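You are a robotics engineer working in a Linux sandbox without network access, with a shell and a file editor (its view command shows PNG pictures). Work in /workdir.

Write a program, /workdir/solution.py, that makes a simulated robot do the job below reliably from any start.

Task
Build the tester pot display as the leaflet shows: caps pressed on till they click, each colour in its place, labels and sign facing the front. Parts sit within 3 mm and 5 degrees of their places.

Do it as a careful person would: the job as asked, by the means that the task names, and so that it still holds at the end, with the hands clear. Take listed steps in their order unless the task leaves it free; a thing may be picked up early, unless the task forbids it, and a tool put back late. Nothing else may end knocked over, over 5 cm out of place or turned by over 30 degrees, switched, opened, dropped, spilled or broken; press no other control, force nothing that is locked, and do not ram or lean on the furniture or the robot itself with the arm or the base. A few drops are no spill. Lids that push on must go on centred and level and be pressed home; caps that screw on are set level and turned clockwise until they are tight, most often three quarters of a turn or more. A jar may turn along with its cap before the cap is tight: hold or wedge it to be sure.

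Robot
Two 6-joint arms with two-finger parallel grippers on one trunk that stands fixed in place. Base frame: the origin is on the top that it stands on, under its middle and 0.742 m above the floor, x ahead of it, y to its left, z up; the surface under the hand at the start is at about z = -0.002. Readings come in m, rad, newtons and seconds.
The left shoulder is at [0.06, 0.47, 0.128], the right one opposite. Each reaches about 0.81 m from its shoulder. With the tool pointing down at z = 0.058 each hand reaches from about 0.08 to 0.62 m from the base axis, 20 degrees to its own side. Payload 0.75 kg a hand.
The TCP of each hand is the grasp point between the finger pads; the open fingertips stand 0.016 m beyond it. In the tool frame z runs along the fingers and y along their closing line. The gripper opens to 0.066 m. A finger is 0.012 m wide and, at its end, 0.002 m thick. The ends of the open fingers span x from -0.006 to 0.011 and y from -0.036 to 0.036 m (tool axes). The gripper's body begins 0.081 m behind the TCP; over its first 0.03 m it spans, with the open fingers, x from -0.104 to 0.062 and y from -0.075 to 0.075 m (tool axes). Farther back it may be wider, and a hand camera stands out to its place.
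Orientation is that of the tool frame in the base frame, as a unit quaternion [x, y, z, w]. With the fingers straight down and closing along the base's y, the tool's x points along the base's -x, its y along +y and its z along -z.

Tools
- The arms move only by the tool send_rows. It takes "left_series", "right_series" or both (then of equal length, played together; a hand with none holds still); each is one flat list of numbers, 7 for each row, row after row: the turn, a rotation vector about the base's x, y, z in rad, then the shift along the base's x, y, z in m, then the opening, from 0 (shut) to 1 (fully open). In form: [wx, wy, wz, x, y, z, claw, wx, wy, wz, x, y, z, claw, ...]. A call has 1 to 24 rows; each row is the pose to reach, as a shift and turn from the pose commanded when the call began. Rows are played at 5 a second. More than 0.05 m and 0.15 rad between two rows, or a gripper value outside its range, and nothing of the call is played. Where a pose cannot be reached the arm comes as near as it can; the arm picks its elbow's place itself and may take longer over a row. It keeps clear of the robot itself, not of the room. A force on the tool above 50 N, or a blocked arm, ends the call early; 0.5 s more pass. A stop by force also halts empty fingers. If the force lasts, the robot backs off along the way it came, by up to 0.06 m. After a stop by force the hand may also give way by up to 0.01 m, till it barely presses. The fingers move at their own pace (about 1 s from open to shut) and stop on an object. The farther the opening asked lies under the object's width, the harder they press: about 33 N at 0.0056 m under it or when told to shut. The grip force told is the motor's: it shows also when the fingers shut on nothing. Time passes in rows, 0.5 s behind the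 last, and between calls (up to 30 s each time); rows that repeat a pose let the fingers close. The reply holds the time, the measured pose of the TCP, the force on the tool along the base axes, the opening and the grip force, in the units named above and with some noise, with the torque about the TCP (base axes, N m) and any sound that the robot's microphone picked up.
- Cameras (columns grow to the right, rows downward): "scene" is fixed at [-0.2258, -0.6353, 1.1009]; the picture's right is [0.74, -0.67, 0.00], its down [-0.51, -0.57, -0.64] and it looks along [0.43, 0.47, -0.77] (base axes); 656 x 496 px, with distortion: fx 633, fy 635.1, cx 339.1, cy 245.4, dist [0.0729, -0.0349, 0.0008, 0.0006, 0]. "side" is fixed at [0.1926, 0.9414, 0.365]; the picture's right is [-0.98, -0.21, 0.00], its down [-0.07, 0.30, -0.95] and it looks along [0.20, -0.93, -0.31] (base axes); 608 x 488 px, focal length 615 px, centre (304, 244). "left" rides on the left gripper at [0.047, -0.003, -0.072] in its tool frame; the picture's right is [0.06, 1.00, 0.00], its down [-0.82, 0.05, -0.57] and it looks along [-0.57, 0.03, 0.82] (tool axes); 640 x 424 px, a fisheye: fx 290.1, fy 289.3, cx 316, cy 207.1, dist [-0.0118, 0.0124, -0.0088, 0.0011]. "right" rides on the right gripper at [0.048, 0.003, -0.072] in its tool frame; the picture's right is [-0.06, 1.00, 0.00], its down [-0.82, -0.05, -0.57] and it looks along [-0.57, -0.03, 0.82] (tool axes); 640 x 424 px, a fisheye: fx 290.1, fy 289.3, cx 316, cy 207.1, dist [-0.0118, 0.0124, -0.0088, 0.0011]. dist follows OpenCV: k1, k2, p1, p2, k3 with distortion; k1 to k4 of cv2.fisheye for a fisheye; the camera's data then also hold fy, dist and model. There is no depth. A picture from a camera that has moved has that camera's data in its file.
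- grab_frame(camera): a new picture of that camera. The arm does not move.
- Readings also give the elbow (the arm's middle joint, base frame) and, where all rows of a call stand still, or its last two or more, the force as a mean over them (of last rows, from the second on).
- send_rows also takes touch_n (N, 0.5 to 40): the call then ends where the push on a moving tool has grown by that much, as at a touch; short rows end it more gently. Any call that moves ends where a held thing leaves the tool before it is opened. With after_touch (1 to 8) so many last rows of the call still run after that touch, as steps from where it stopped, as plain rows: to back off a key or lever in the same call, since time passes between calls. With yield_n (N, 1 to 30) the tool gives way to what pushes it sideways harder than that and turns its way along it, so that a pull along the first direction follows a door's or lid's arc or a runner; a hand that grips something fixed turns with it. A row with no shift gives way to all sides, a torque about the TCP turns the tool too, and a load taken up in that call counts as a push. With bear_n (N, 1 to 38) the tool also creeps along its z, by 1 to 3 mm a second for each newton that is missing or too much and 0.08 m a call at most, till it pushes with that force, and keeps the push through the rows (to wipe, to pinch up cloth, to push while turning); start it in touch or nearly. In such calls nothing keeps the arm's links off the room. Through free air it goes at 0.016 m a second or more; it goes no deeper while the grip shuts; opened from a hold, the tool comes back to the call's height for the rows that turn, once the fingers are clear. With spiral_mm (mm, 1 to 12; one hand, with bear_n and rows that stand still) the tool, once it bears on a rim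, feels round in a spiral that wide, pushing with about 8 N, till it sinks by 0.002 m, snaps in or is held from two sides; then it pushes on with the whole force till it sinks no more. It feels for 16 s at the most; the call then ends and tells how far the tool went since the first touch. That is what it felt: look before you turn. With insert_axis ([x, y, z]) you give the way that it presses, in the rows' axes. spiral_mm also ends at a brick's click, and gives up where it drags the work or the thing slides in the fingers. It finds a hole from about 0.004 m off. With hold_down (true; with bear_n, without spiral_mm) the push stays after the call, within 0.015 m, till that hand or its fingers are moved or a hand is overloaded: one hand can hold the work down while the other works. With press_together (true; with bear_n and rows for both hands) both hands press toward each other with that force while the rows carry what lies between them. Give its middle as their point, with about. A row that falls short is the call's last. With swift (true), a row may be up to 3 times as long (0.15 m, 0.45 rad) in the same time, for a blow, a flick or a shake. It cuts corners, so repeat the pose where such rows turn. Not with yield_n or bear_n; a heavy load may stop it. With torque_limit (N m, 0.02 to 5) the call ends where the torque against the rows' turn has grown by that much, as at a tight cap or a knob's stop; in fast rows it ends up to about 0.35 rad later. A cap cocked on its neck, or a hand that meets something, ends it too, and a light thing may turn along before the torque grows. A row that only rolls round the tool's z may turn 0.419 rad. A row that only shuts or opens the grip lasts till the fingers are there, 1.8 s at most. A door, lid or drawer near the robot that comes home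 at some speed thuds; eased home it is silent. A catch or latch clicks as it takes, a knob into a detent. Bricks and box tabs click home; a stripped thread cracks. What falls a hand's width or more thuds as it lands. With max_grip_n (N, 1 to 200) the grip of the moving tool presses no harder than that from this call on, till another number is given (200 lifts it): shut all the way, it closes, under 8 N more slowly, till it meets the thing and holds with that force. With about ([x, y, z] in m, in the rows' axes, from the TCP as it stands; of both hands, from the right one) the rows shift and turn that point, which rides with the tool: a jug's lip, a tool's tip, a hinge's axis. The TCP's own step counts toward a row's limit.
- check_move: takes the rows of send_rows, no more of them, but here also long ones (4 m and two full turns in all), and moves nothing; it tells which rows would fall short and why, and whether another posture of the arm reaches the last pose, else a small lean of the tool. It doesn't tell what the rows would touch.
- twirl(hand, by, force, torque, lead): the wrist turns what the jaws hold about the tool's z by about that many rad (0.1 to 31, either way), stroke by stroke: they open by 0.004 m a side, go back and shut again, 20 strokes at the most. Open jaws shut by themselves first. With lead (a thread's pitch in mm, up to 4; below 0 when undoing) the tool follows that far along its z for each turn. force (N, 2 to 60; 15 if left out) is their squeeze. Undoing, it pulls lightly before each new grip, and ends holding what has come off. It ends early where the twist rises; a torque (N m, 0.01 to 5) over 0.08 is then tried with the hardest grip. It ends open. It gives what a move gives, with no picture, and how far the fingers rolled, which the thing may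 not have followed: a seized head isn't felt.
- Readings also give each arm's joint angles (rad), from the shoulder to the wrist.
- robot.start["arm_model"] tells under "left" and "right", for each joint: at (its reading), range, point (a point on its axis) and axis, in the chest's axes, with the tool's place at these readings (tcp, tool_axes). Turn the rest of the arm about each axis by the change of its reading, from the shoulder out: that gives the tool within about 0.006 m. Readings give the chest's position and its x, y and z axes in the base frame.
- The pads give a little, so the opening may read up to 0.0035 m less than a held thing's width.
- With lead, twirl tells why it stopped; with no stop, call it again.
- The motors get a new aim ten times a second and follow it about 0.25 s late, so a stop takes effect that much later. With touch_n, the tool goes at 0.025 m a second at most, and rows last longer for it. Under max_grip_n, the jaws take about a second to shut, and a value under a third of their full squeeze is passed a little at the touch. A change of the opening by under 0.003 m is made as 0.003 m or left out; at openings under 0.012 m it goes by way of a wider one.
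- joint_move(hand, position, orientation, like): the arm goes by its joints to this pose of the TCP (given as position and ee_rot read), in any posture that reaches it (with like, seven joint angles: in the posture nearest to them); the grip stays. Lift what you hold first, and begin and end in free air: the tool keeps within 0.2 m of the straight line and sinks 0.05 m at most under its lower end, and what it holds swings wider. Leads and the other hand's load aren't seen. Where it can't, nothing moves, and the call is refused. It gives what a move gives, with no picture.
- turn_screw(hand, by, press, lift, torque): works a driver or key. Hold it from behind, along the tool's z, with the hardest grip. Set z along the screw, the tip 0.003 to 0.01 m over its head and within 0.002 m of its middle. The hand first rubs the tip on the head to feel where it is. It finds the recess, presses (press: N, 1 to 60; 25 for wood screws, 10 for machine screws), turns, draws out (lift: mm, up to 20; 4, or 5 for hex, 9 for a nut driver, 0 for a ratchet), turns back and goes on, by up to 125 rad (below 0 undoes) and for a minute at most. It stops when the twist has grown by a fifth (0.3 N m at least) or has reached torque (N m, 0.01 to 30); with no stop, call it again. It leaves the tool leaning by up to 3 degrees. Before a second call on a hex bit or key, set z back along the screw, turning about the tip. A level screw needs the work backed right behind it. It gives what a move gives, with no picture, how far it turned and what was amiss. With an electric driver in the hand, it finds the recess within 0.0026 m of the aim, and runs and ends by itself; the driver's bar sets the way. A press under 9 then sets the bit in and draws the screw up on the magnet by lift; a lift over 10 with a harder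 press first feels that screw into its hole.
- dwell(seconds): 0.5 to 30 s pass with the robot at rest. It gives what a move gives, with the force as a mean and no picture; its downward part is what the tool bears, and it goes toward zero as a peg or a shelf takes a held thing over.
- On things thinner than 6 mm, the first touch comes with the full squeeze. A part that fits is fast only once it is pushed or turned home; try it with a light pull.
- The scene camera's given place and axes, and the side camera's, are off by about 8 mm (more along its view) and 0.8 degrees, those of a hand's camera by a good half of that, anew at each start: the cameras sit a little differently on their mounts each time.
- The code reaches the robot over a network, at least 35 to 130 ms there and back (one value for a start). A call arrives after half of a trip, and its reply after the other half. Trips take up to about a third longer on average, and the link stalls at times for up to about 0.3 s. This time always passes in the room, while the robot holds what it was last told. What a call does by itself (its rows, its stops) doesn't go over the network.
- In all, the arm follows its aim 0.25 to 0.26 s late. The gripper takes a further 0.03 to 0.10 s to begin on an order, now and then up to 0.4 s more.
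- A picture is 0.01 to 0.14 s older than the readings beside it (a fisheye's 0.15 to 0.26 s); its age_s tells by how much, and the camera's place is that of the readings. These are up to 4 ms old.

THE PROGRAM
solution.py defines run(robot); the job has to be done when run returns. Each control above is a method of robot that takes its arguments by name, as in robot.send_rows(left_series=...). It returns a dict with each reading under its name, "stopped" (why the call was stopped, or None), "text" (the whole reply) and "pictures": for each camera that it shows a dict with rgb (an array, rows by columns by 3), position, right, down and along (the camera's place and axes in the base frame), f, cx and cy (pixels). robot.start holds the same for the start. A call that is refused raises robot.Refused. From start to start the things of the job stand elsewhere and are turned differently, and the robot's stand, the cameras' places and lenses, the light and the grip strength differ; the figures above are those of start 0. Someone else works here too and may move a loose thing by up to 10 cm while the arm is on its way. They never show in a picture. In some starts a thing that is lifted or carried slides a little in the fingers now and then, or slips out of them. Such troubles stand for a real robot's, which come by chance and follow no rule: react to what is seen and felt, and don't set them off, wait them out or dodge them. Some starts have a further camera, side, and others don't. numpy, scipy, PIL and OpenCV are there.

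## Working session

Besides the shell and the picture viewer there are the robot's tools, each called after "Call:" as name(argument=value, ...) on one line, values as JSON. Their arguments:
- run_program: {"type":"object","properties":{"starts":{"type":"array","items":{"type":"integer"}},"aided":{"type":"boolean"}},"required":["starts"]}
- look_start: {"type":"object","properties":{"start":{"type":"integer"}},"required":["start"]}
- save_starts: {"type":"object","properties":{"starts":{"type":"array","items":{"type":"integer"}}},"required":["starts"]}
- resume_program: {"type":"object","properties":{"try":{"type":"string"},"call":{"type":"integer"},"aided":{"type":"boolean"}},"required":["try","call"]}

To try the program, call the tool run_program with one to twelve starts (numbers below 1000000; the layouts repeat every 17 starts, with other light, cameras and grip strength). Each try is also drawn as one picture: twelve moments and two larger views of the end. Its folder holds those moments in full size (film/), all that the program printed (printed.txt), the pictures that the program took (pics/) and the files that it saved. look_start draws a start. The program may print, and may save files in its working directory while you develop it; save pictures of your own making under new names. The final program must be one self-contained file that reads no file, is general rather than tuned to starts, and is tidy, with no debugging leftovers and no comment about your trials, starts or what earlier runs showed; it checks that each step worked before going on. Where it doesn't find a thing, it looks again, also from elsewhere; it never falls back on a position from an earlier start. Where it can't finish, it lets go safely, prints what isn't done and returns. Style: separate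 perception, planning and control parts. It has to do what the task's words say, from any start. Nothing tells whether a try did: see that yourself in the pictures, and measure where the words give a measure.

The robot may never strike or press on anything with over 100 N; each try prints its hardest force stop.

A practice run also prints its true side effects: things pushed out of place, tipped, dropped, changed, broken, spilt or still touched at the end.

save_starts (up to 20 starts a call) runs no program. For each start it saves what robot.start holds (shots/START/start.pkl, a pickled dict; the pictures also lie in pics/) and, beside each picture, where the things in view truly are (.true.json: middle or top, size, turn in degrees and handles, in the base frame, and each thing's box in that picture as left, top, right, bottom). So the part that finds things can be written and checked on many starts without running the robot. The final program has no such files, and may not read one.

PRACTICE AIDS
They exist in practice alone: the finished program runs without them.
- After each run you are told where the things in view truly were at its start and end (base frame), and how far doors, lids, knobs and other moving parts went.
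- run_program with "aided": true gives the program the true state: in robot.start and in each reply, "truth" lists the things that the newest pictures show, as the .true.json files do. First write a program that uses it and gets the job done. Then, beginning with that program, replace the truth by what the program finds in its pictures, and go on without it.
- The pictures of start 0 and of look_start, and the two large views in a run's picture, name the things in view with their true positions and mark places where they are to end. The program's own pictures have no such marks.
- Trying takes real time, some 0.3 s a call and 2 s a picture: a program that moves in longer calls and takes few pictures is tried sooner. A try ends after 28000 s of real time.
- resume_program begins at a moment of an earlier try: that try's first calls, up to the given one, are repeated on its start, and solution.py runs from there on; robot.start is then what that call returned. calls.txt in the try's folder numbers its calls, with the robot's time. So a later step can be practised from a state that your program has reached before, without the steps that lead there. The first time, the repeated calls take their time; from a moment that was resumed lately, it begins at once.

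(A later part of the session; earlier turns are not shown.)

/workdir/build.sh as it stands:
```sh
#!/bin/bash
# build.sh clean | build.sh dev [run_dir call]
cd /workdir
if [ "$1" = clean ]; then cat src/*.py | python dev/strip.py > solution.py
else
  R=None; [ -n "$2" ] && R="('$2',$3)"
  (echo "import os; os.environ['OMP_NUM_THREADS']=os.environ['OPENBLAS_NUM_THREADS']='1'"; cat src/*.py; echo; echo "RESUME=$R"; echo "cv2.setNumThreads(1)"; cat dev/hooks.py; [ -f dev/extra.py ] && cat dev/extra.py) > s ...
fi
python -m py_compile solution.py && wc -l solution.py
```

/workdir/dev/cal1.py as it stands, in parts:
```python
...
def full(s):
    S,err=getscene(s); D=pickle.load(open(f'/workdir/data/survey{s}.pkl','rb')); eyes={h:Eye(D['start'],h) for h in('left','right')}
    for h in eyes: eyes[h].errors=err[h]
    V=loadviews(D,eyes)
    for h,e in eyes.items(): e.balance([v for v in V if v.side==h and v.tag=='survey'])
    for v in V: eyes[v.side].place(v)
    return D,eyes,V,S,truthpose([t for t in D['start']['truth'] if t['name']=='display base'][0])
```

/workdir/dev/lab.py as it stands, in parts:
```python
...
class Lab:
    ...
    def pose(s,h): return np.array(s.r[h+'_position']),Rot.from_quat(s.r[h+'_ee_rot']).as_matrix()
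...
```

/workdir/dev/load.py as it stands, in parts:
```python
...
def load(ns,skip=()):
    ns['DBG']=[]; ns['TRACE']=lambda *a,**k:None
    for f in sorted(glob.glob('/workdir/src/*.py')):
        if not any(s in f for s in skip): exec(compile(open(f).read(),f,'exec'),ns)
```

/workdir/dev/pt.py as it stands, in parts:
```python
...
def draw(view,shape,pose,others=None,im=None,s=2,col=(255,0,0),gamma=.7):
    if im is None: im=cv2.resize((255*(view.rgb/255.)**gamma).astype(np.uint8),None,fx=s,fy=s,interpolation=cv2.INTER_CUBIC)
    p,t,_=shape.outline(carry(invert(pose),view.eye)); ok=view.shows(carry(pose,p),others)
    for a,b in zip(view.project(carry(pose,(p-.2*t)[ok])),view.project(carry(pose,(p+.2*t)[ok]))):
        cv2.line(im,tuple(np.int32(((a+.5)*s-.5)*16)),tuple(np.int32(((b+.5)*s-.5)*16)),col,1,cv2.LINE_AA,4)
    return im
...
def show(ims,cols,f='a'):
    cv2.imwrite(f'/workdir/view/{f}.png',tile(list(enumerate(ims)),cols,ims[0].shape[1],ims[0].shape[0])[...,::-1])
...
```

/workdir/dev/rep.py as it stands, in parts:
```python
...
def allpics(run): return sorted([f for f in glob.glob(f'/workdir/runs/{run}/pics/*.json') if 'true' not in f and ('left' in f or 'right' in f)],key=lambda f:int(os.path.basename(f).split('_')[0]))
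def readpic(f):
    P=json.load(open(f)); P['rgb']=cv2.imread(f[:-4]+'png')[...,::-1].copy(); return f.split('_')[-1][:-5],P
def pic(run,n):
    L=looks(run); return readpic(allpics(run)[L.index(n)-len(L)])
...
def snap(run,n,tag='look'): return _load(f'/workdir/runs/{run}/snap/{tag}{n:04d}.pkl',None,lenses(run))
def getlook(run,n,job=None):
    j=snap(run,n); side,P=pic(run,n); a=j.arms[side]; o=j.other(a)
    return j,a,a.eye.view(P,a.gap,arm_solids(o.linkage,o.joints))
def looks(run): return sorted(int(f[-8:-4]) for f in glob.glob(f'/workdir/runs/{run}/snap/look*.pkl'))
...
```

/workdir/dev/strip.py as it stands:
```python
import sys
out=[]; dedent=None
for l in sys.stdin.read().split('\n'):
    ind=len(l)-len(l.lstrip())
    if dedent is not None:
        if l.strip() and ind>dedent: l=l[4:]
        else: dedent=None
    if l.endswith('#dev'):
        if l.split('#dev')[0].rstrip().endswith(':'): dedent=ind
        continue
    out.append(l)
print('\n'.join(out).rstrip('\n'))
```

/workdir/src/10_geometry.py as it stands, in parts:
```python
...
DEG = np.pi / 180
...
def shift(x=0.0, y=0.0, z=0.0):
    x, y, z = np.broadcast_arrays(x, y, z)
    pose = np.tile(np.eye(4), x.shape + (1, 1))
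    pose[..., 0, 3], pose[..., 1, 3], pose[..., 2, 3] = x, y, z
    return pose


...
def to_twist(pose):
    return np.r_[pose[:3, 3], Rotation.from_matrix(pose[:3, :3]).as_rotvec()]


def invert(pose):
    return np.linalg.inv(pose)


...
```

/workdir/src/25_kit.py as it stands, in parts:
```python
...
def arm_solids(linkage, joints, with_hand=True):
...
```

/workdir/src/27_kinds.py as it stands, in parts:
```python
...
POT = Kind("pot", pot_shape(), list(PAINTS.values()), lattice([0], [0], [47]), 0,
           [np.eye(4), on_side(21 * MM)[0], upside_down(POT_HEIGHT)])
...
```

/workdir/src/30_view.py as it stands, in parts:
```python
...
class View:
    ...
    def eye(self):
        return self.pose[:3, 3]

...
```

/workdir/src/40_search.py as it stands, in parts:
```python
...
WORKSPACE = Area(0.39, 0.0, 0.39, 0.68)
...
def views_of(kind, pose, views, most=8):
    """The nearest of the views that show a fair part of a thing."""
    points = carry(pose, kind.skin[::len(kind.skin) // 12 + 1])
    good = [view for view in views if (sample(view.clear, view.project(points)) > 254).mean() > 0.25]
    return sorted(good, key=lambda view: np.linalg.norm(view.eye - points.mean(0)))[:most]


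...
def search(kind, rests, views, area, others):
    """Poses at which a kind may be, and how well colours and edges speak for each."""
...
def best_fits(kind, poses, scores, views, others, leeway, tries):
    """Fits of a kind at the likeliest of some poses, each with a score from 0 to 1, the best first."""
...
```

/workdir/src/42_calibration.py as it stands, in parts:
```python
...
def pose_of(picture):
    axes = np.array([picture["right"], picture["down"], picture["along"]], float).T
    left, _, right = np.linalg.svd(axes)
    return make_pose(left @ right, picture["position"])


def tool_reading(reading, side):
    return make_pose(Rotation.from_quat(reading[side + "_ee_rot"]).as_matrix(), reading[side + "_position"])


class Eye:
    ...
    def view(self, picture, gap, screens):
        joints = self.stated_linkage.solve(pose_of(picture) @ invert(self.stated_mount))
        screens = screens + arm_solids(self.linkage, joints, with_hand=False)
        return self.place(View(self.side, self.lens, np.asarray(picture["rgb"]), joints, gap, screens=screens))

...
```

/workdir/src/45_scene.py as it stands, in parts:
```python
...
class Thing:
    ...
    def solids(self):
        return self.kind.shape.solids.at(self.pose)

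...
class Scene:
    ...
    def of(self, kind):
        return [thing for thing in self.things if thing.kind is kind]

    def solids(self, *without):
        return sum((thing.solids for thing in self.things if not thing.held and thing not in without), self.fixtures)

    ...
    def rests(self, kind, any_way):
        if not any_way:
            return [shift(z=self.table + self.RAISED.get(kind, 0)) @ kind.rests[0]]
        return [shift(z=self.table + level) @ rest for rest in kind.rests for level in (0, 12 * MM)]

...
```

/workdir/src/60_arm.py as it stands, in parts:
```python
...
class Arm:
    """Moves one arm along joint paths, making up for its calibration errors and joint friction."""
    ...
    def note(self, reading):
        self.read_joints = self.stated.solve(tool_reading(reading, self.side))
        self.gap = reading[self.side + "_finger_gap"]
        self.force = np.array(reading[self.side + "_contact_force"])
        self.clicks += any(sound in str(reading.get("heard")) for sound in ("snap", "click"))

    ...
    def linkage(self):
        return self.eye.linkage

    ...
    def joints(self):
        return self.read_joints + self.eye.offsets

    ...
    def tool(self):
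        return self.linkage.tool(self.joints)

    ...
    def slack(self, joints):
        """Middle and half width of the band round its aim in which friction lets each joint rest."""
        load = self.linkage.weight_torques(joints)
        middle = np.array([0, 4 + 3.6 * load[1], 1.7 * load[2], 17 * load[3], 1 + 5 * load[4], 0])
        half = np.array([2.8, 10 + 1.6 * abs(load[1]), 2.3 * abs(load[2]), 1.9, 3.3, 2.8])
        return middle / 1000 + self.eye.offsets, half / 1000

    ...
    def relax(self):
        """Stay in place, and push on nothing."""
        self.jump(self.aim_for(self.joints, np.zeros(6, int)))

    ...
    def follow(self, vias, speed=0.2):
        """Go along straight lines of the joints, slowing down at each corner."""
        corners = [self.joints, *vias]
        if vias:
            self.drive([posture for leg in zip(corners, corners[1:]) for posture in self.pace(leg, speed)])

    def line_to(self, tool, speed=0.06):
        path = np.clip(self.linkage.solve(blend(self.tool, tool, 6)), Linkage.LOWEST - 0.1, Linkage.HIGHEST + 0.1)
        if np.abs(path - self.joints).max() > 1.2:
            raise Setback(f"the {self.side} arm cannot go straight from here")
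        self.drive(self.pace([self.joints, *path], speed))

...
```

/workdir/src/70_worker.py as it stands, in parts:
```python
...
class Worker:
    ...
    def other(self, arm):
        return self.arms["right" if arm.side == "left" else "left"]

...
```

View /workdir/runs/029_start1/film.png

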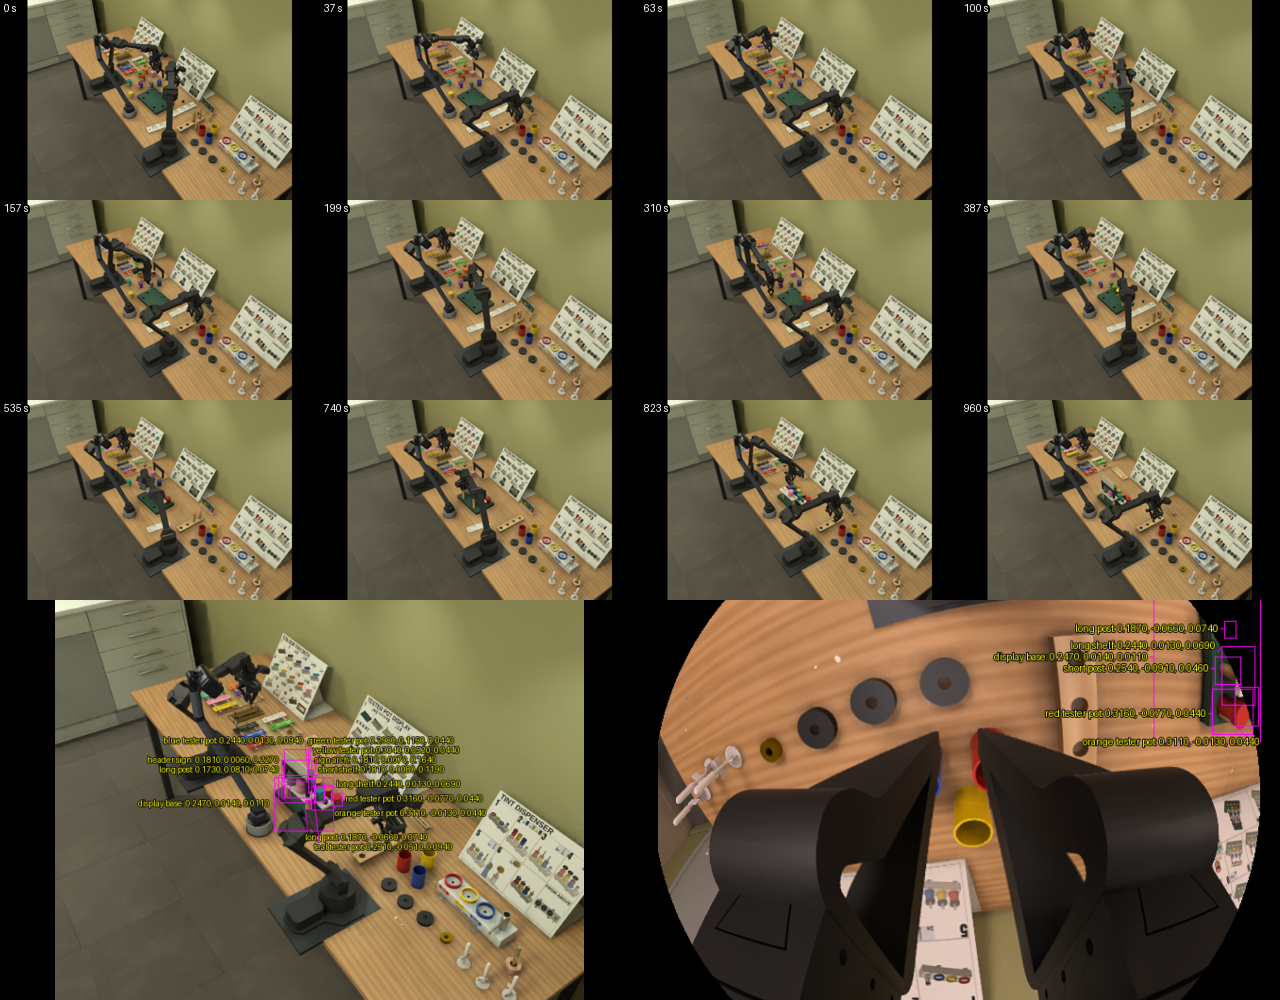

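```bash
cd /workdir; for s in 0 1 2 5; do echo == $s; grep -E "stock|REFUSED|NO CLICK|>|SLID" runs/029_start$s/trace.txt | cut -c1-170 | grep -v "joint_move.*went" | head -14; done; echo; tail -32 runs/029_start1/trace.txt | cut -c1-150
```

```text
== 0
129 208s stock [] ['green']
== 1
129 209s stock [] ['yellow']
143 254s   held 0.84 0.87 29 [-0.1 -0.0 -0.1 -0.1 -0.9 -0.0] [-0.3 -0.0 0.1 -0.0 -2.0 -0.0] SLID
369 505s     > joint_move heard: snap
416 555s     > joint_move heard: snap
747 928s   held 0.86 0.89 41 [-0.3 0.0 0.1 -0.0 0.1 -0.0] [-1.8 -0.0 0.7 -0.0 0.3 0.0] SLID
== 2
129 207s stock ['pot'] []
402 544s     > joint_move heard: snap
450 592s     > joint_move heard: snap
== 5
129 208s stock [] []
368 511s     > joint_move heard: snap
409 554s     > joint_move heard: snap
706 909s   held 0.50 0.58 23 [-0.2 -0.1 -0.0 0.4 -0.0 -0.6] [1.2 -0.1 3.5 0.1 3.1 -0.6] SLID

748 929s   lower [-0.1 -0.5 17.5 -0.1 -0.5 15.7] [4.9]
749 930s   lower [-0.5 -0.8 14.4 -0.5 -0.9 13.4] [5.3]
750 931s   lower [-0.1 0.2 11.7 -0.1 0.2 10.8] [6.0]
751 931s   lower [0.1 0.4 10.6 0.1 0.5 10.1] [5.5]
752 932s   lower [0.2 0.3 9.4 0.2 0.4 9.9] [5.3]
753 932s   held 0.86 0.87 42 [-0.0 0.0 -0.0 0.0 -0.0 -0.0] [0.0 0.0 -0.1 0.0 -0.0 -0.0] 
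753 932s   height [9.0 10.1]
758 936s   held 0.88 0.88 42 [-0.0 0.0 0.1 0.0 -0.0 -0.0] [-0.5 0.0 0.2 0.0 0.0 -0.0] 
758 936s   display 0.87 242 [-0.2 -0.9 -0.3 0.2 -0.2 -0.0] [0.6 0.4 0.5]
758 936s   support 0.88 38 [0.0 -0.1 0.2 0.0 0.0 0.1]
759 938s   lower [0.4 0.3 16.6 0.4 0.8 16.4] [4.2]
760 938s   lower [-0.1 0.1 13.1 -0.1 0.1 12.8] [5.0]
761 939s   lower [-0.2 0.2 10.0 -0.2 -0.2 10.1] [4.6]
762 940s   lower [-0.3 0.3 9.2 -0.3 -0.5 10.1] [5.2]
763 941s   lower [-1.0 0.0 8.4 -1.0 -0.9 10.5] [6.8]
764 941s   held 0.90 0.91 42 [-0.3 -0.0 0.1 -0.0 0.0 0.0] [-2.1 -0.0 0.6 -0.0 0.6 0.0] 
764 941s   height [8.3 10.6]
769 945s   held 0.90 0.91 41 [-0.3 0.0 0.1 0.0 0.1 0.0] [-2.0 -0.0 0.4 -0.0 0.7 0.0] 
769 945s   display 0.86 237 [-0.2 -1.1 -0.4 0.2 -0.1 -0.0] [0.6 0.4 0.5]
769 945s   support 0.90 36 [0.0 -0.1 0.2 0.0 0.0 0.2]
770 946s   lower [-0.5 -0.5 15.7 -0.5 -0.4 15.9] [4.9]
771 947s   lower [0.1 0.5 12.0 0.1 0.1 12.5] [4.9]
772 948s   lower [0.1 0.8 8.7 0.1 0.3 8.8] [3.9]
773 948s   lower [0.6 0.5 6.0 0.6 0.1 6.8] [3.3]
774 949s   lower [-0.3 0.8 3.1 -0.3 0.5 3.5] [3.2]
775 950s   lower [0.5 0.7 -0.1 0.5 0.4 0.2] [4.0]
776 950s   held 0.90 0.90 41 [-0.2 -0.0 0.1 -0.0 0.0 0.0] [-1.4 -0.0 0.4 -0.0 0.4 0.0] 
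776 950s   height [-0.3 0.3]
781 955s   display 0.87 327 [-0.5 -0.4 -0.4 0.1 -0.1 0.0] [0.6 0.4 0.4]
781 955s   support 0.82 106 [-0.4 -0.1 0.2 -0.0 0.0 0.2]
781 955s   misfit sign 0.93 56 [-0.7 0.1 -1.3 -0.2 0.7 -0.0]
781 955s   CONFIRM 0.0022529010351665497
```

```bash
cd /workdir && cat > dev/stat.py <<'E'
import sys,re,glob,numpy as np,collections
np.set_printoptions(linewidth=200,suppress=True,precision=2)
S=collections.defaultdict(list)
P='red orange yellow green teal blue purple pink grey'.split()
for f in sorted(sum((glob.glob(f'/workdir/runs/{a}*/trace.txt') for a in sys.argv[1:]),[])):
    k=None
    for l in open(f):
        w=l.split()
        if len(w)<3: continue
        if w[2]=='STEP': k=re.search(r'STEP (.*?) (left|right)',l)[1]; k='pot' if k in P else k; S[k,'n'].append([1])
        elif w[2] in('track','held','display','support','misfit','height','CONFIRM','gap'):
            S[k,w[2]].append([float(x) for x in re.findall(r'-?\d+\.?\d*|inf',' '.join(w[3:]))])
for k in dict.fromkeys(k for k,_ in S):
    g=lambda t,n=None:np.array([r[:n] for r in S[k,t]]) if S[k,t] else np.full((1,14),np.nan)
    rms=lambda a:np.sqrt((a**2).mean(0))
    print(f"{k} n={len(S[k,'n'])} lowers={len(S[k,'height'])} track min score/sup {g('track').min(0)[:2]} gap {g('gap')[:,0].min()}-{g('gap')[:,0].max()} held min {g('held')[:,0].min()} disp min {g('display')[:,0].min()} h {g('height').max(1).min()}..{np.median(g('height').max(1))}")
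    print('    held rms',rms(g('held')[:,3:9]),'sup rms',rms(g('support')[:,2:5]),'\n    misfit min',g('misfit')[:,0].min(),'mean',g('misfit')[:,2:].mean(0),'max',np.abs(g('misfit')[:,2:]).max(0))
E
mv dev/stat.py dev/stats.py; python dev/stats.py 029; tail -12 runs/029_start0/trace.txt | cut -c1-150; cat dev/rep.py
```

```text
pot n=30 lowers=31 track min score/sup [0.54 0.72] gap 39.9-40.3 held min 0.66 disp min 0.8 h -0.4..0.4
    held rms [0.29 0.08 0.37 0.17 0.6  0.11] sup rms [0.09 0.11 0.09] 
    misfit min 0.79 mean [-0.13 -0.12  0.09 -0.1  -0.07  0.  ] max [1.1 1.3 1.  1.3 1.  0. ]
short post n=8 lowers=9 track min score/sup [0.38 0.63] gap 18.3-18.6 held min 0.61 disp min 0.85 h -0.8..0.7
    held rms [0.27 0.04 0.27 0.15 0.93 0.1 ] sup rms [nan nan nan] 
    misfit min 0.72 mean [ 0.03  0.05  0.41 -0.05 -0.05  0.  ] max [0.6 0.9 0.8 0.6 0.4 0. ]
long shelf n=4 lowers=4 track min score/sup [0.49 0.85] gap 53.3-53.5 held min 0.79 disp min 0.8 h 0.5..0.65
    held rms [0.3  0.05 0.28 0.08 0.11 0.04] sup rms [nan nan nan] 
    misfit min 0.91 mean [ 0.25 -0.15  0.08  0.05 -0.03 -0.08] max [1.  0.5 0.2 0.3 0.1 0.2]
cap n=7 lowers=6 track min score/sup [0.32 0.67] gap 17.4-17.9 held min 0.6 disp min 0.2 h 1.1..1.7
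    held rms [0.19 0.05 0.21 0.06 0.16 0.03] sup rms [0.38 0.17 0.12] 
    misfit min 0.66 mean [-0.08  0.13  0.45  0.    0.    0.  ] max [0.3 1.1 0.7 0.6 0.5 0. ]
long post n=6 lowers=6 track min score/sup [0.44 0.67] gap 18.3-18.5 held min 0.72 disp min 0.78 h 0.2..0.55
    held rms [0.2  0.04 0.28 0.23 0.44 0.11] sup rms [nan nan nan] 
    misfit min 0.76 mean [-0.08 -0.22  0.2  -0.02 -0.07  0.  ] max [0.6 0.5 0.5 0.3 0.4 0. ]
short shelf n=3 lowers=3 track min score/sup [0.6  0.91] gap 53.1-53.3 held min 0.81 disp min 0.74 h -0.2..-0.1
    held rms [0.31 0.05 0.33 0.09 0.11 0.03] sup rms [nan nan nan] 
    misfit min 0.92 mean [-0.   -0.03 -0.63  0.    0.13 -0.07] max [0.3 0.9 1.  0.1 0.3 0.6]
arch n=2 lowers=3 track min score/sup [0.42 0.79] gap 18.0-18.3 held min 0.69 disp min 0.77 h 0.9..1.7
    held rms [0.93 0.14 0.22 0.29 0.78 0.05] sup rms [0.18 0.08 0.08] 
    misfit min 0.75 mean [ 0.2   0.5   0.5   0.85  0.4  -0.1 ] max [1.  0.9 0.6 0.9 0.4 0.1]
sign n=2 lowers=6 track min score/sup [0.2  0.48] gap 2.8-2.9 held min 0.5 disp min 0.8 h 0.3..10.35
    held rms [0.33 0.09 0.17 0.14 0.36 0.19] sup rms [0.17 0.1  0.23] 
    misfit min 0.74 mean [-0.5   0.15 -0.8  -0.35  0.5   0.1 ] max [0.7 0.2 1.3 0.5 0.7 0.2]
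348 466s   misfit long shelf 0.91 148 [-0.5 -0.2 0.2 -0.0 -0.1 -0.1]
348 466s   CONFIRM 0.0007977606956250349
348 466s snapshot cpu 35
348 466s STEP cap right 3.6   tilt 55
352 474s   track cap score 0.35 (0.76 0.50 0.13) moved [-0.1 -0.1 -0.2 -0.1 -0.1 -0.0]
355 477s   track cap score 0.32 (0.88 0.62 0.03) moved [-0.3 0.2 0.1 -0.0 0.0 0.0]
357 479s   gap 17.4 hold off [-0.6 0.1 0.3 0.1 -0.1 0.0]
362 487s   held 0.74 0.74 15 [-0.4 0.0 -0.1 -0.0 -0.1 0.1] [-0.4 0.0 -0.1 -0.0 -0.2 0.1] 
362 487s   display 0.64 84 [-1.5 -1.4 0.2 0.6 0.0 -0.0] [0.4 0.4 0.4]
362 487s   support 0.81 44 [-0.1 -0.2 0.1 -0.1 -0.0 0.0]
365 489s   held 0.82 0.82 15 [0.1 0.1 -0.2 0.0 0.4 -0.1] [0.1 0.1 -0.2 0.0 0.5 -0.2] 
365 489s   display 0.20 84 [1.5 -0.4 -0.1 0.1 -0.3 -0.1] [0.4 0.4 0.4]
"""load look snapshots of a run"""
from pt import *
import json,glob,os
RESUME=None
exec(open('/workdir/dev/hooks.py').read()); TRACE=lambda *a,**k:None
np.set_printoptions(linewidth=200,suppress=True,precision=2,floatmode='maxprec')
_L={}
def allpics(run): return sorted([f for f in glob.glob(f'/workdir/runs/{run}/pics/*.json') if 'true' not in f and ('left' in f or 'right' in f)],key=lambda f:int(os.path.basename(f).split('_')[0]))
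def readpic(f):
    P=json.load(open(f)); P['rgb']=cv2.imread(f[:-4]+'png')[...,::-1].copy(); return f.split('_')[-1][:-5],P
def pic(run,n):
    L=looks(run); return readpic(allpics(run)[L.index(n)-len(L)])
def lenses(run):
    if run not in _L: _L[run]={s:Lens(readpic(([f for f in allpics(run) if s in f] or [f'/workdir/start0/pics/000_{s}.json'])[0])[1]) for s in('left','right')}
    return _L[run]
def snap(run,n,tag='look'): return _load(f'/workdir/runs/{run}/snap/{tag}{n:04d}.pkl',None,lenses(run))
def getlook(run,n,job=None):
    j=snap(run,n); side,P=pic(run,n); a=j.arms[side]; o=j.other(a)
    return j,a,a.eye.view(P,a.gap,arm_solids(o.linkage,o.joints))
def looks(run): return sorted(int(f[-8:-4]) for f in glob.glob(f'/workdir/runs/{run}/snap/look*.pkl'))
def overlay(j,v,things=None,s=2):
    im=None
    for t in things if things is not None else j.scene.things:
        a=[a for a in j.arms.values() if a.held is t]; pose=(v.tool if a[0].side==v.side else a[0].tool)@invert(a[0].hold) if a else t.pose
        im=draw(v,t.shape,pose,j.scene.solids(t),im,s,(255,0,255) if a else (255,0,0))
    return im if im is not None else cv2.resize((255*(v.rgb/255.)**.7).astype(np.uint8),None,fx=s,fy=s)
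if __name__=='__main__':
    run=sys.argv[1]; bare=sys.argv[2]=='b'; ns=list(map(int,sys.argv[3:])); ims=[]; s=2 if len(ns)<=1 else 1
    for n in ns:
        j,a,v=getlook(run,n); ims.append(overlay(j,v,[] if bare else None,s)[::-1,::-1].copy())
    show(ims,min(2,len(ims)))
```

```bash
cd /workdir/dev && python rep.py 029_start0 o 362 365
```

```text
(no output)
```

View /workdir/view/a.png

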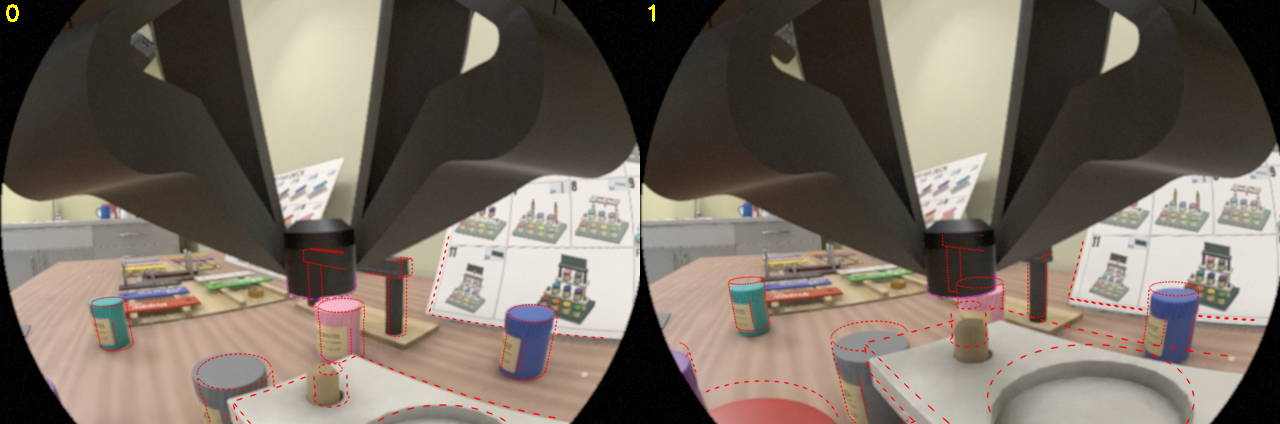

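```bash
cd /workdir/dev && tail -8 ../runs/029_start0/calls.txt | cut -c1-260; python - <<'E'
from rep import *
for n in (355,362,365):
    j,a,v=getlook('029_start0',n); s,P=pic('029_start0',n); print(n,P.get('age_s'),P['position'],a.joints,(a.read_joints-a.aim)*1e3,a.force, a.tool[:3,3]*1e3,(v.tool[:3,3])*1e3)
print(a.eye.offsets/DEG)
E
```

```text
358 480.6 s send_rows
359 481.3 s joint_move
360 486.2 s send_rows
361 487.0 s joint_move
362 487.0 s grab_frame
363 488.5 s send_rows
364 489.3 s joint_move
365 489.4 s grab_frame
355 0.206 [0.434, -0.1005, 0.0213] [ 0.93  0.81  1.31 -1.05  1.25  2.04] [ 3.36  6.41  0.71  7.37 -1.82  1.1 ] [1.  2.7 1.6] [ 502.65 -155.61   18.18] [ 502.73 -155.68   18.29]
362 0.194 [0.2705, 0.1319, 0.1295] [ 1.29  0.87  0.8  -0.67  0.68  0.83] [-1.09 12.61  2.4   4.53 14.36 -5.22] [ -2.2 -10.7  -0.4] [335.27 189.98 130.59] [335.34 190.14 130.78]
365 0.201 [0.269, 0.1312, 0.1092] [ 1.29  0.88  0.84 -0.72  0.64  0.89] [-3.58  6.89 10.29  3.59 -1.72 -1.49] [-1.9 -8.1  0.1] [333.92 189.72 111.31] [333.93 189.41 110.13]
[-0.63 -0.43 -0.02  2.3   0.13  0.97]
```

View /workdir/runs/029_start0/film.png

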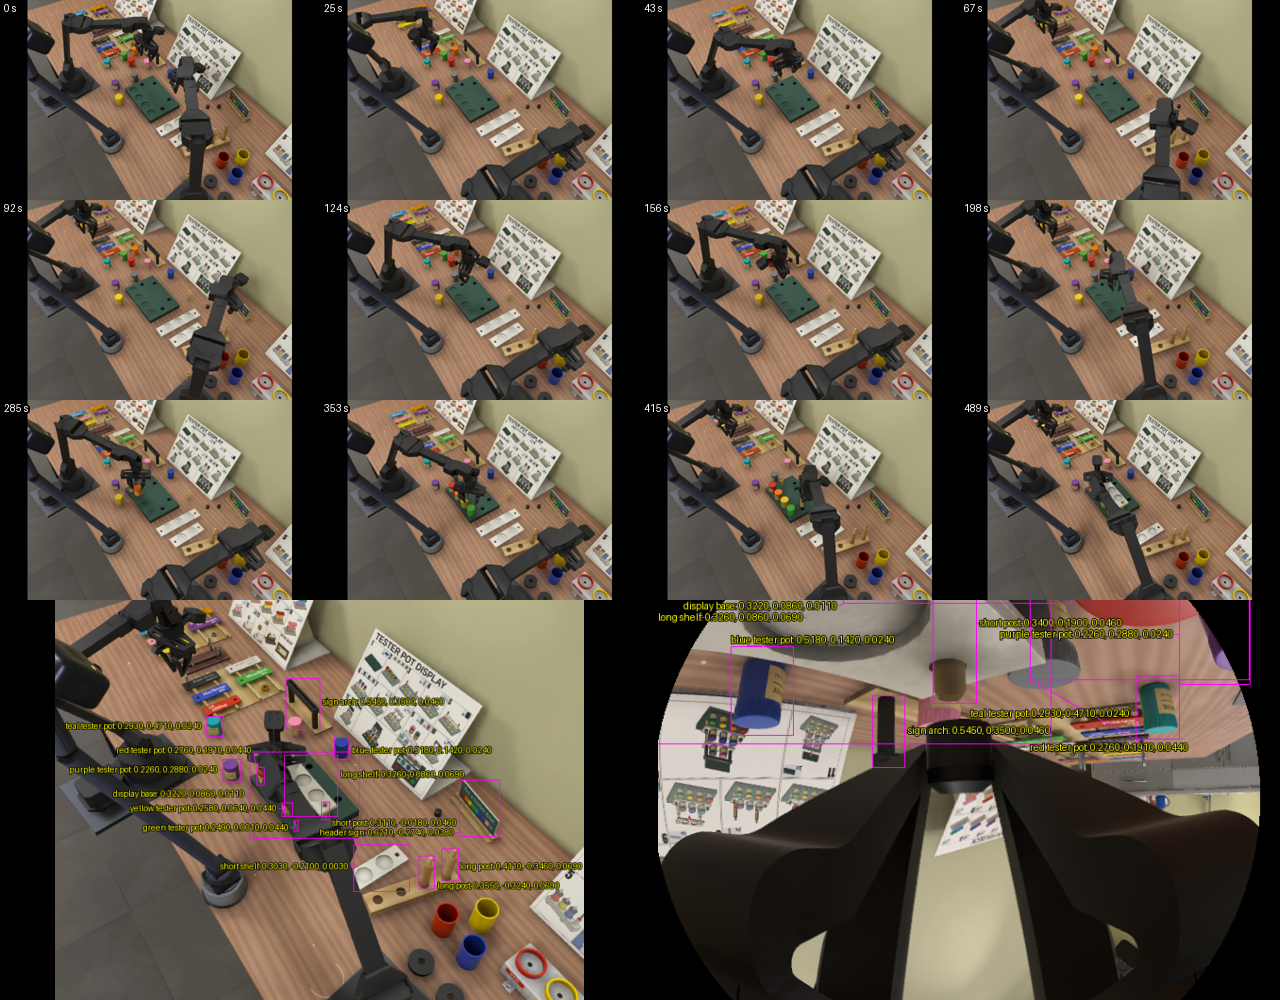

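```bash
cd /workdir/dev && python - <<'E'
from rep import *
for run in ('029_start0','029_start1'):
    D=[]
    for n in looks(run):
        j,a,v=getlook(run,n); mid,half=a.slack(a.joints)
        D.append(np.r_[n,np.linalg.norm(a.tool[:3,3]-v.tool[:3,3])*1e3,a.joints[2],((v.read_joints+a.eye.offsets-a.aim-mid)/half)])
    D=np.array(D); print(run,np.percentile(D[:,1],[50,75,90,100]),np.percentile(np.abs(D[:,3:]),[50,90,100],axis=0)); print(D[np.argsort(-D[:,1])[:5]])
E
sed -n 1,75p ../src/42_calibration.py | grep -n "def view" -A22
```

```text
029_start0 [0.43 0.57 0.66 1.22] [[0.52 1.11 1.04 0.71 1.14 0.95]
 [1.4  1.34 1.92 3.17 2.59 2.77]
 [2.89 1.93 2.94 9.48 3.79 3.6 ]]
[[365.     1.22   0.84  -1.43  -1.1    0.94   1.02  -1.35  -0.79]
 [136.     0.85   1.99  -0.76  -1.17  -1.22   2.96   1.27   0.18]
 [184.     0.75   1.7   -0.26   1.02   1.44  -1.1   -0.98   2.05]
 [239.     0.73   1.16  -1.14   0.65   2.89  -0.64  -3.52  -0.22]
 [133.     0.68   1.92  -0.29  -1.13   0.9    0.01   1.14   2.88]]
029_start1 [0.42 0.53 0.62 0.83] [[0.71 1.02 1.05 1.1  1.31 0.84]
 [1.56 1.25 2.09 2.58 2.95 2.14]
 [2.4  1.47 3.09 5.03 5.33 3.61]]
[[400.     0.83   0.86  -1.01  -0.11  -1.87  -1.32   2.69  -1.72]
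 [640.     0.8    1.17  -0.01  -0.14   0.08  -0.02  -0.78  -0.08]
 [174.     0.72   0.91   0.09  -1.03  -0.56  -1.14  -0.42  -1.24]
 [621.     0.7    1.98  -0.88  -1.26   1.75   1.33   0.58   1.12]
 [704.     0.7    1.22  -1.26   1.01  -0.24   1.76   0.78  -0.51]]
55:    def view(self, picture, gap, screens):
56-        joints = self.stated_linkage.solve(pose_of(picture) @ invert(self.stated_mount))
57-        screens = screens + arm_solids(self.linkage, joints, with_hand=False)
58-        return self.place(View(self.side, self.lens, np.asarray(picture["rgb"]), joints, gap, screens=screens))
59-
60-    def place(self, view):
61-        """Give a view the camera pose that follows from the errors known so far."""
62-        view.tool = self.linkage.tool(view.read_joints + self.offsets)
63-        view.pose = view.tool @ self.mount
64-        view.clear, view.white = self.clear_of_fingers(view.gap), self.white
65-        return view
66-
67-    def balance(self, views):
68-        """Take the lightest of the nearly colourless pixels for white."""
69-        pixels = np.concatenate([view.rgb[::4, ::4][view.clear[::4, ::4] > 0] for view in views])
70-        pixels = pixels[(pixels.max(1) < 250) & (pixels.min(1) > 0.75 * pixels.max(1))]
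71-        self.white = np.median(pixels[pixels.min(1) >= np.percentile(pixels.min(1), 85)], 0).astype(np.float32)
72-
73-    def sight_fingers(self, views, search=False):
74-        """Fit the fingers' edges in pictures of one opening; gives their pose in the camera's frame."""
75-        mount, shape, pose = self.mount, finger_shape(views[0].gap), np.eye(4)
```

```bash
cd /workdir && cat > dev/extra.py <<'E'
import pickle
def run(robot):
    a=Arm(robot,'right'); b=Arm(robot,'left'); b.relax(); b.follow([b.home]); a.relax()
    jump=a.jump; R=[]
    def rec(tag,t):
        mid,half=a.slack(a.joints); print(tag,'%.2f'%t,(a.tool[:3,3]-G[:3,3])*1e3,(a.joints-a.aim-mid)*1e3)
    def dw(tag):
        r=robot.dwell(seconds=.5); a.note(r); rec(tag,r['clock'])
    def j2(aim):
        rec('rows',0); dw('  dw'); jump(aim); rec('jump',0); dw('  dw'); jump(aim); rec('jump',0)
    a.jump=j2
    for q in ([1.29,.75,.8,-.67,.68,.83],[.6,.2,1.4,.2,1.3,-1.],[1.29,.75,.8,-.67,.68,.83]):
        q=np.array(q); G=a.linkage.tool(q); a.follow([q]); print(); G=shift(z=-.015)@G; a.line_to(G,.04); print('half',a.slack(q)[1]*1e3)
    for i in range(6):
        jump(a.aim+.01); robot.dwell(seconds=.5); r=robot.grab_frame(camera='right'); print(to_twist(invert(tool_reading(r,'right'))@pose_of(r['pictures']['right'])@invert(a.eye.stated_mount))*1e4/10)
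E
./build.sh dev
```

```text
2321 solution.py
```

Call:
run_program(starts=[0], aided=true)

```text
start 0: the program crashed; ended at 43 s after 37 calls; force stops 0; side effects: none; picture: runs/030_start0/film.png
truly, at the start (base frame, m): display base middle [0.322, 0.086, 0.011], turned -98.0 degrees; short post middle [0.143, -0.366, 0.036], turned 31.0 degrees; short post middle [0.473, -0.057, 0.036], turned 98.0 degrees; long post middle [0.355, -0.324, 0.069], turned -112.0 degrees; long post middle [0.411, -0.346, 0.069], turned -112.0 degrees; long shelf middle [0.324, -0.128, 0.003], turned 170.0 degrees; short shelf middle [0.303, -0.21, 0.003], turned -8.0 degrees; sign arch middle [0.545, 0.35, 0.046], turned -100.0 degrees; header sign middle [0.621, -0.274, 0.038], turned -107.0 degrees; red tester pot middle [0.41, 0.379, 0.024], turned 64.0 degrees; orange tester pot middle [0.49, 0.446, 0.024], turned -126.0 degrees; yellow tester pot middle [0.177, 0.186, 0.024], turned -88.0 degrees; green tester pot middle [0.407, 0.455, 0.024], turned -134.0 degrees; teal tester pot middle [0.293, 0.471, 0.024], turned -67.0 degrees; blue tester pot middle [0.518, 0.142, 0.024], turned -165.0 degrees; purple tester pot middle [0.226, 0.288, 0.024], turned -66.0 degrees
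truly, at the end (base frame, m): display base middle [0.322, 0.086, 0.011], turned -98.0 degrees; short post middle [0.143, -0.366, 0.036], turned 31.0 degrees; short post middle [0.473, -0.057, 0.036], turned 98.0 degrees; long post middle [0.355, -0.324, 0.069], turned -112.0 degrees; long post middle [0.411, -0.346, 0.069], turned -112.0 degrees; long shelf middle [0.324, -0.128, 0.003], turned 170.0 degrees; short shelf middle [0.303, -0.21, 0.003], turned -8.0 degrees; sign arch middle [0.545, 0.35, 0.046], turned -100.0 degrees; header sign middle [0.621, -0.274, 0.038], turned -107.0 degrees; red tester pot middle [0.41, 0.379, 0.024], turned 64.0 degrees; orange tester pot middle [0.49, 0.446, 0.024], turned -126.0 degrees; yellow tester pot middle [0.177, 0.186, 0.024], turned -88.0 degrees; green tester pot middle [0.407, 0.455, 0.024], turned -134.0 degrees; teal tester pot middle [0.293, 0.471, 0.024], turned -67.0 degrees; blue tester pot middle [0.518, 0.142, 0.024], turned -165.0 degrees; purple tester pot middle [0.226, 0.288, 0.024], turned -66.0 degrees
4.60 [ 1.1 -0.0  2.0] [ -3.9 -18.5 -15.5   7.7   7.7  -7.8]
jump 0.00 [ 0.8 -0.3  0.6] [ -3.8 -20.6 -14.1  11.1   9.3 -12.2]
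  dw 16.40 [ 0.8 -0.3  0.5] [ -3.8 -20.6 -13.8  10.8   9.1 -11.8]
jump 0.00 [ 0.8 -0.3  0.5] [ -3.8 -20.6 -13.8  10.8   9.1 -11.8]
half [ 2.8 22.0  7.5  1.9  3.3  2.8]
rows 0.00 [ 5.8  2.7 -1.8] [ -4.4  26.6 -15.8  -0.4  -3.3  -5.4]
  dw 21.40 [ 5.4  2.4 -1.8] [ -6.4  25.6 -14.0   4.6  -2.6 -11.1]
jump 0.00 [ 0.6  0.4 -0.5] [  2.7  17.9  -4.1  -1.2 -10.1   6.3]
  dw 23.20 [ 0.5  0.3 -0.7] [ 3.6 18.6 -5.1 -3.9 -8.2  6.5]
jump 0.00 [ 0.5  0.3 -0.7] [ 3.6 18.6 -5.1 -3.9 -8.2  6.5]

rows 0.00 [ 0.4 -1.4  1.0] [ -1.4 -19.6  -4.3  -6.6   2.1   3.3]
  dw 26.40 [-0.2 -1.7 -0.1] [ -2.3 -21.1   1.7  -3.7  -1.4  -1.7]
jump 0.00 [ 0.1 -1.4 -0.0] [  1.2 -22.1   0.6  -2.7  -3.0  -2.6]
  dw 28.20 [ 0.1 -1.4 -0.0] [  1.2 -22.1   0.6  -2.7  -3.0  -2.6]
jump 0.00 [ 0.1 -1.4 -0.0] [  1.2 -22.1   0.6  -2.7  -3.0  -2.6]
half [ 2.8 18.0  6.9  1.9  3.3  2.8]
rows 0.00 [ 3.1 -2.2 -1.6] [ -0.5 -15.4  -1.1   2.5   5.0  -5.8]
  dw 33.20 [ 3.2 -1.8 -1.4] [ -0.1 -12.7  -6.4   2.6   7.7  -5.1]
jump 0.00 [ 0.1 -0.1  1.1] [ -1.2 -20.6   2.3  -4.8   9.7   1.1]
  dw 35.00 [-0.2  0.4  1.6] [ -0.9 -19.4  -1.1  -2.5  10.0  -0.5]
jump 0.00 [-0.2  0.4  1.6] [ -0.9 -19.4  -1.1  -2.5  10.0  -0.5]

rows 0.00 [ 0.0  0.1 -0.8] [ 3.2 23.8 -7.7  0.5  4.8 -3.6]
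  dw 38.40 [ 0.1  0.1 -0.9] [ 3.0 24.0 -7.7  0.5  4.5 -3.6]
jump 0.00 [ 0.1  0.1 -1.1] [ 3.0 24.0 -9.6 -0.1  6.1 -5.2]
  dw 40.20 [ 0.1  0.1 -1.1] [ 3.0 24.0 -9.6 -0.1  6.1 -5.2]
jump 0.00 [ 0.1  0.1 -1.1] [ 3.0 24.0 -9.6 -0.1  6.1 -5.2]
half [ 2.8 22.0  7.5  1.9  3.3  2.8]
Traceback (most recent call last):
  File "solution.py", line 2321, in run
    jump(a.aim+.01); robot.dwell(seconds=.5); r=robot.grab_frame(camera='right'); print(to_twist(invert(tool_reading(r,'right'))@pose_of(r['pictures']['right'])@invert(a.eye.stated_mount))*1e4/10)
                                                                                                        ~~~~~~~~~~~~^^^^^^^^^^^
  File "solution.py", line 963, in tool_reading
    return make_pose(Rotation.from_quat(reading[side + "_ee_rot"]).as_matrix(), reading[side + "_position"])
                                        ~~~~~~~^^^^^^^^^^^^^^^^^^
KeyError: 'right_ee_rot'
```

```bash
cd /workdir/dev && rm extra.py && python - <<'E'
from rep import *
for run in ('029_start0','029_start1'):
    D={}
    for n in looks(run):
        j,a,v=getlook(run,n); D.setdefault(a.side,[]).append(to_twist(invert(a.tool)@v.tool)*1e3)
    for s,d in D.items(): print(run,s,np.mean(d,0),np.std(d,0))
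E
sed -n 1,54p ../src/42_calibration.py; sed -n 95,175p ../src/42_calibration.py
```

```text
029_start0 left [-0.14  0.32 -0.32  1.02 -1.43 -0.19] [0.13 0.13 0.14 0.94 1.25 0.85]
029_start0 right [-0.18 -0.02  0.06 -1.31 -1.56  0.28] [0.35 0.15 0.18 1.17 1.29 1.  ]
029_start1 left [ 0.2  -0.33 -0.19 -0.02 -1.    0.13] [0.17 0.17 0.17 1.41 1.17 0.8 ]
029_start1 right [-0.14  0.1   0.02 -2.88 -2.08 -0.64] [0.17 0.17 0.17 1.34 1.03 0.86]


# ======================================================================================
# Perception: calibration of the arms and their cameras
# ======================================================================================

def pose_of(picture):
    axes = np.array([picture["right"], picture["down"], picture["along"]], float).T
    left, _, right = np.linalg.svd(axes)
    return make_pose(left @ right, picture["position"])


def tool_reading(reading, side):
    return make_pose(Rotation.from_quat(reading[side + "_ee_rot"]).as_matrix(), reading[side + "_position"])


class Eye:
    """A hand camera, with the errors of its arm: joint readings (6), camera mount (6), stand (5)."""

    STEADY = freedom(0.25, 0.1, 0.5, 0.1, 0.1, 0.2)
    LIKELY_ERRORS = np.r_[np.array([1, 1, 1, 2.5, 2.5, 2.5]) * DEG, freedom(4, 4, 7, 0.5, 0.5, 0.5),
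                          freedom(4, 4, 2, 0.5, 0.5, 0)[:5]]

    def __init__(self, start, side):
        self.side, self.stated_linkage = side, Linkage(side)
        picture = start["pictures"][side]
        self.lens = Lens(picture)
        self.stated_mount = invert(tool_reading(start, side)) @ pose_of(picture)
        self.errors = np.zeros(17)
        self.disc = np.uint8(self.lens.rays[..., 2] > np.cos(Lens.FIELD)) * 255
        self.masks = {}
        self.white = np.full(3, 220, np.float32)

    @property
    def offsets(self):
        return self.errors[:6]

    @property
    def mount(self):
        return self.stated_mount @ from_twist(self.errors[6:12])

    @property
    def linkage(self):
        return Linkage(self.side, self.errors[12:])

    def clear_of_fingers(self, gap):
        key = (round(gap / MM), *np.round(self.errors[6:9] / MM))
        if key not in self.masks:
            self.masks = dict(list(self.masks.items())[-12:])
            self.masks[key] = self.disc.copy()
            for hull in finger_hulls(gap):
                self.masks[key][self.lens.covered(carry(invert(self.mount), hull), 0.014)] = 0
        return self.masks[key]


    finger_fits holds (side, fit) and base_fits (view, fit), each fit in its camera's frame.
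    """
    sightings = finger_fits + [(view.side, fit) for view, fit in base_fits]
    weights = np.array([whitening(fit.information) for _, fit in sightings])
    seen = invert(np.array([fit.pose for _, fit in sightings]))
    sides = np.array([side for side, _ in sightings])
    joints = np.array([view.read_joints for view, _ in base_fits])
    count = len(finger_fits)

    def residuals(values):
        expected = np.zeros_like(seen)
        for eye, errors in zip(eyes.values(), values[4:].reshape(2, -1)):
            eye.errors = errors.copy()
            in_tool = invert(eye.linkage.tool(joints + eye.offsets)) @ base @ shift(*values[:3]) @ turn(2, values[3])
            mine = sides == eye.side
            expected[mine] = invert(eye.mount) @ np.r_[np.tile(np.eye(4), (count, 1, 1)), in_tool][mine]
        miss = seen @ expected
        miss = np.einsum("nij,nj->ni", weights, np.c_[miss[:, :3, 3], Rotation.from_matrix(miss[:, :3, :3]).as_rotvec()])
        miss /= (1 + (miss ** 2).sum(1, keepdims=True) / 16) ** 0.3
        return np.r_[miss.ravel(), values[4:] / np.tile(Eye.LIKELY_ERRORS, 2)]

    guess = np.concatenate([np.zeros(4)] + [eye.errors for eye in eyes.values()])
    values = least_squares(residuals, guess, x_scale=0.01, max_nfev=15).x
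    residuals(values)
    return base @ shift(*values[:3]) @ turn(2, values[3])


def glimpse_base(views):
    """The base's rough pose, from pictures whose cameras are not calibrated yet; None if it is not seen."""
    spots, size = WORKSPACE.spots(5 * MM)
    agreement = colour_agreement(np.c_[spots, np.full(len(spots), 20 * MM)], views, BASE.colours).reshape(size)
    agreement = cv2.blur(agreement, (5, 5))
    patches = cv2.connectedComponents(np.uint8(agreement > 0.55 * agreement.max()))[1].ravel()
    patch = spots[patches == np.bincount(patches[patches > 0], minlength=1).argmax()]
    if not 0.5 < len(patch) * (5 * MM) ** 2 / (BASE_SIZE[0] * BASE_SIZE[1]) < 2:
        return None
    _, (length, width), angle = cv2.minAreaRect(np.float32(patch / MM))
    return shift(*patch.mean(0), -4 * MM) @ turn(2, (angle + 90 * (length < width)) * DEG)


def sight_base(base, view, wide):
    """Fit the base in one picture. A wide search tries it both ways round."""
    if wide:
        x, y, yaw = grid((48 * MM, 4 * MM), (48 * MM, 4 * MM), (12 * DEG, 2 * DEG))
        trials = base @ shift(x, y) @ turn(2, yaw)
        hues = colour_agreement(carry(trials, BASE.probes).reshape(-1, 3), [view], BASE.colours).reshape(len(x), -1)
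        base = trials[(edge_scores(BASE.shape, trials, [view], 4, samples=80) * hues.mean(1)).argmax()]
        fits = [fit_pose(BASE.shape, base @ turn(2, half), [view], freedom(20, 20, 10, 3, 3, 3), reaches=(10, 6, 3, 2))
                for half in (0, np.pi)]
        return max(fits, key=lambda fit: fit.support)
    return fit_pose(BASE.shape, base, [view], freedom(10, 10, 6, 2, 2, 2), reaches=(6, 3, 2))


def calibrate_on_base(eyes, views, base):
    """Calibrate both arms on their own fingers and on the base; gives the base's pose."""
    finger_fits = []
    for side, eye in eyes.items():
        for opened in (True, False):
            group = [view for view in views if view.side == side and (view.gap > 50 * MM) == opened]
            finger_fits.append((side, eye.sight_fingers(group[::len(group) // 6 + 1])))
    for stage in range(4):
        fits = []
        for view in views:
            eyes[view.side].place(view)
            outline = carry(base, BASE.shape.outline(carry(invert(base), view.eye))[0])
            if view.shows(outline).sum() >= 120 and np.linalg.norm(view.eye - base[:3, 3]) < 0.42:
                fits.append((view, sight_base(base, view, wide=stage < 2)))
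        fits = [(view, fit) for view, fit in fits if fit.support > 0.55]
        if sum(fit.support * np.cos(heading(fit.pose) - heading(base)) for _, fit in fits) < 0:
            base = base @ turn(2, np.pi)
        fits = [(view, replace(fit, pose=invert(view.pose) @ fit.pose)) for view, fit in fits
                if np.cos(heading(fit.pose) - heading(base)) > 0]
        if min(sum(view.side == side for view, _ in fits) for side in eyes) < 1 + stage:
            raise Setback("the base is not seen well enough to calibrate on it")
        base = calibrate(eyes, finger_fits, fits, base)
    for view in views:
        eyes[view.side].place(view)
    return base
```

```bash
cd /workdir/dev && cat >> rep.py <<'E'
def steps(run): return sorted(int(f[-8:-4]) for f in glob.glob(f'/workdir/runs/{run}/snap/step*.pkl'))
def survey_views(run):
    L=looks(run); j=snap(run,L[0]) if L else snap(run,steps(run)[0],'step'); F=allpics(run); F=F[:len(F)-len(L)][-36:]; V=[]
    for i,f in enumerate(F):
        side,P=readpic(f); a=j.arms[side]; o=j.other(a)
        V.append(a.eye.view(P,.02 if i in(28,29,34,35) else .066,arm_solids(o.linkage,o.home)))
    return j,V
def truth(run): return pickle.load(open(f'/workdir/runs/{run}/truth.pkl','rb'))
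E
python - <<'E'
import re
s=open('rep.py').read(); i=s.index("if __name__"); k=s.index("def steps"); open('rep.py','w').write(s[:i]+s[k:]+s[i:k])
E
python - <<'E'
from rep import *
j,V=survey_views('029_start2'); sc=j.scene
for t in sc.of(POT): print(t.name,t.pose[:3,3]*1e3)
poses,scores=search(POT,sc.rests(POT,False),V,WORKSPACE,sc.solids())
for s,f in best_fits(POT,poses,scores,V,sc.solids(),sc.STANDING,4): print(s,f.support,f.pose[:3,3]*1e3)
f=best_fits(POT,*search(POT,sc.rests(POT,False),V,WORKSPACE,sc.solids()),V,sc.solids(),sc.STANDING,4)[0][1]
W=views_of(POT,f.pose,V,4); print([V.index(v) for v in W])
show([draw(v,POT.shape,f.pose,None,None,1,(255,0,0)) for v in W],2)
E
```

```text
yellow [167.87  17.86  -3.09]
green [356.65 275.12  -2.73]
purple [262.49 202.67  -2.79]
blue [415.73 118.    -2.61]
teal [186.2  318.57  -3.25]
orange [440.51 266.86  -2.44]
grey [204.46 112.9   -2.8 ]
red [345.64 175.97  -2.85]
0.5228423134242692 0.6145694276499742 [430.35 186.28  -2.83]
0.13249328427328064 0.292054668949108 [ 198.81 -582.01   -5.64]
0.0 0.21473896745902077 [-7.08 68.88 -4.51]
[27, 6, 4, 24]
```

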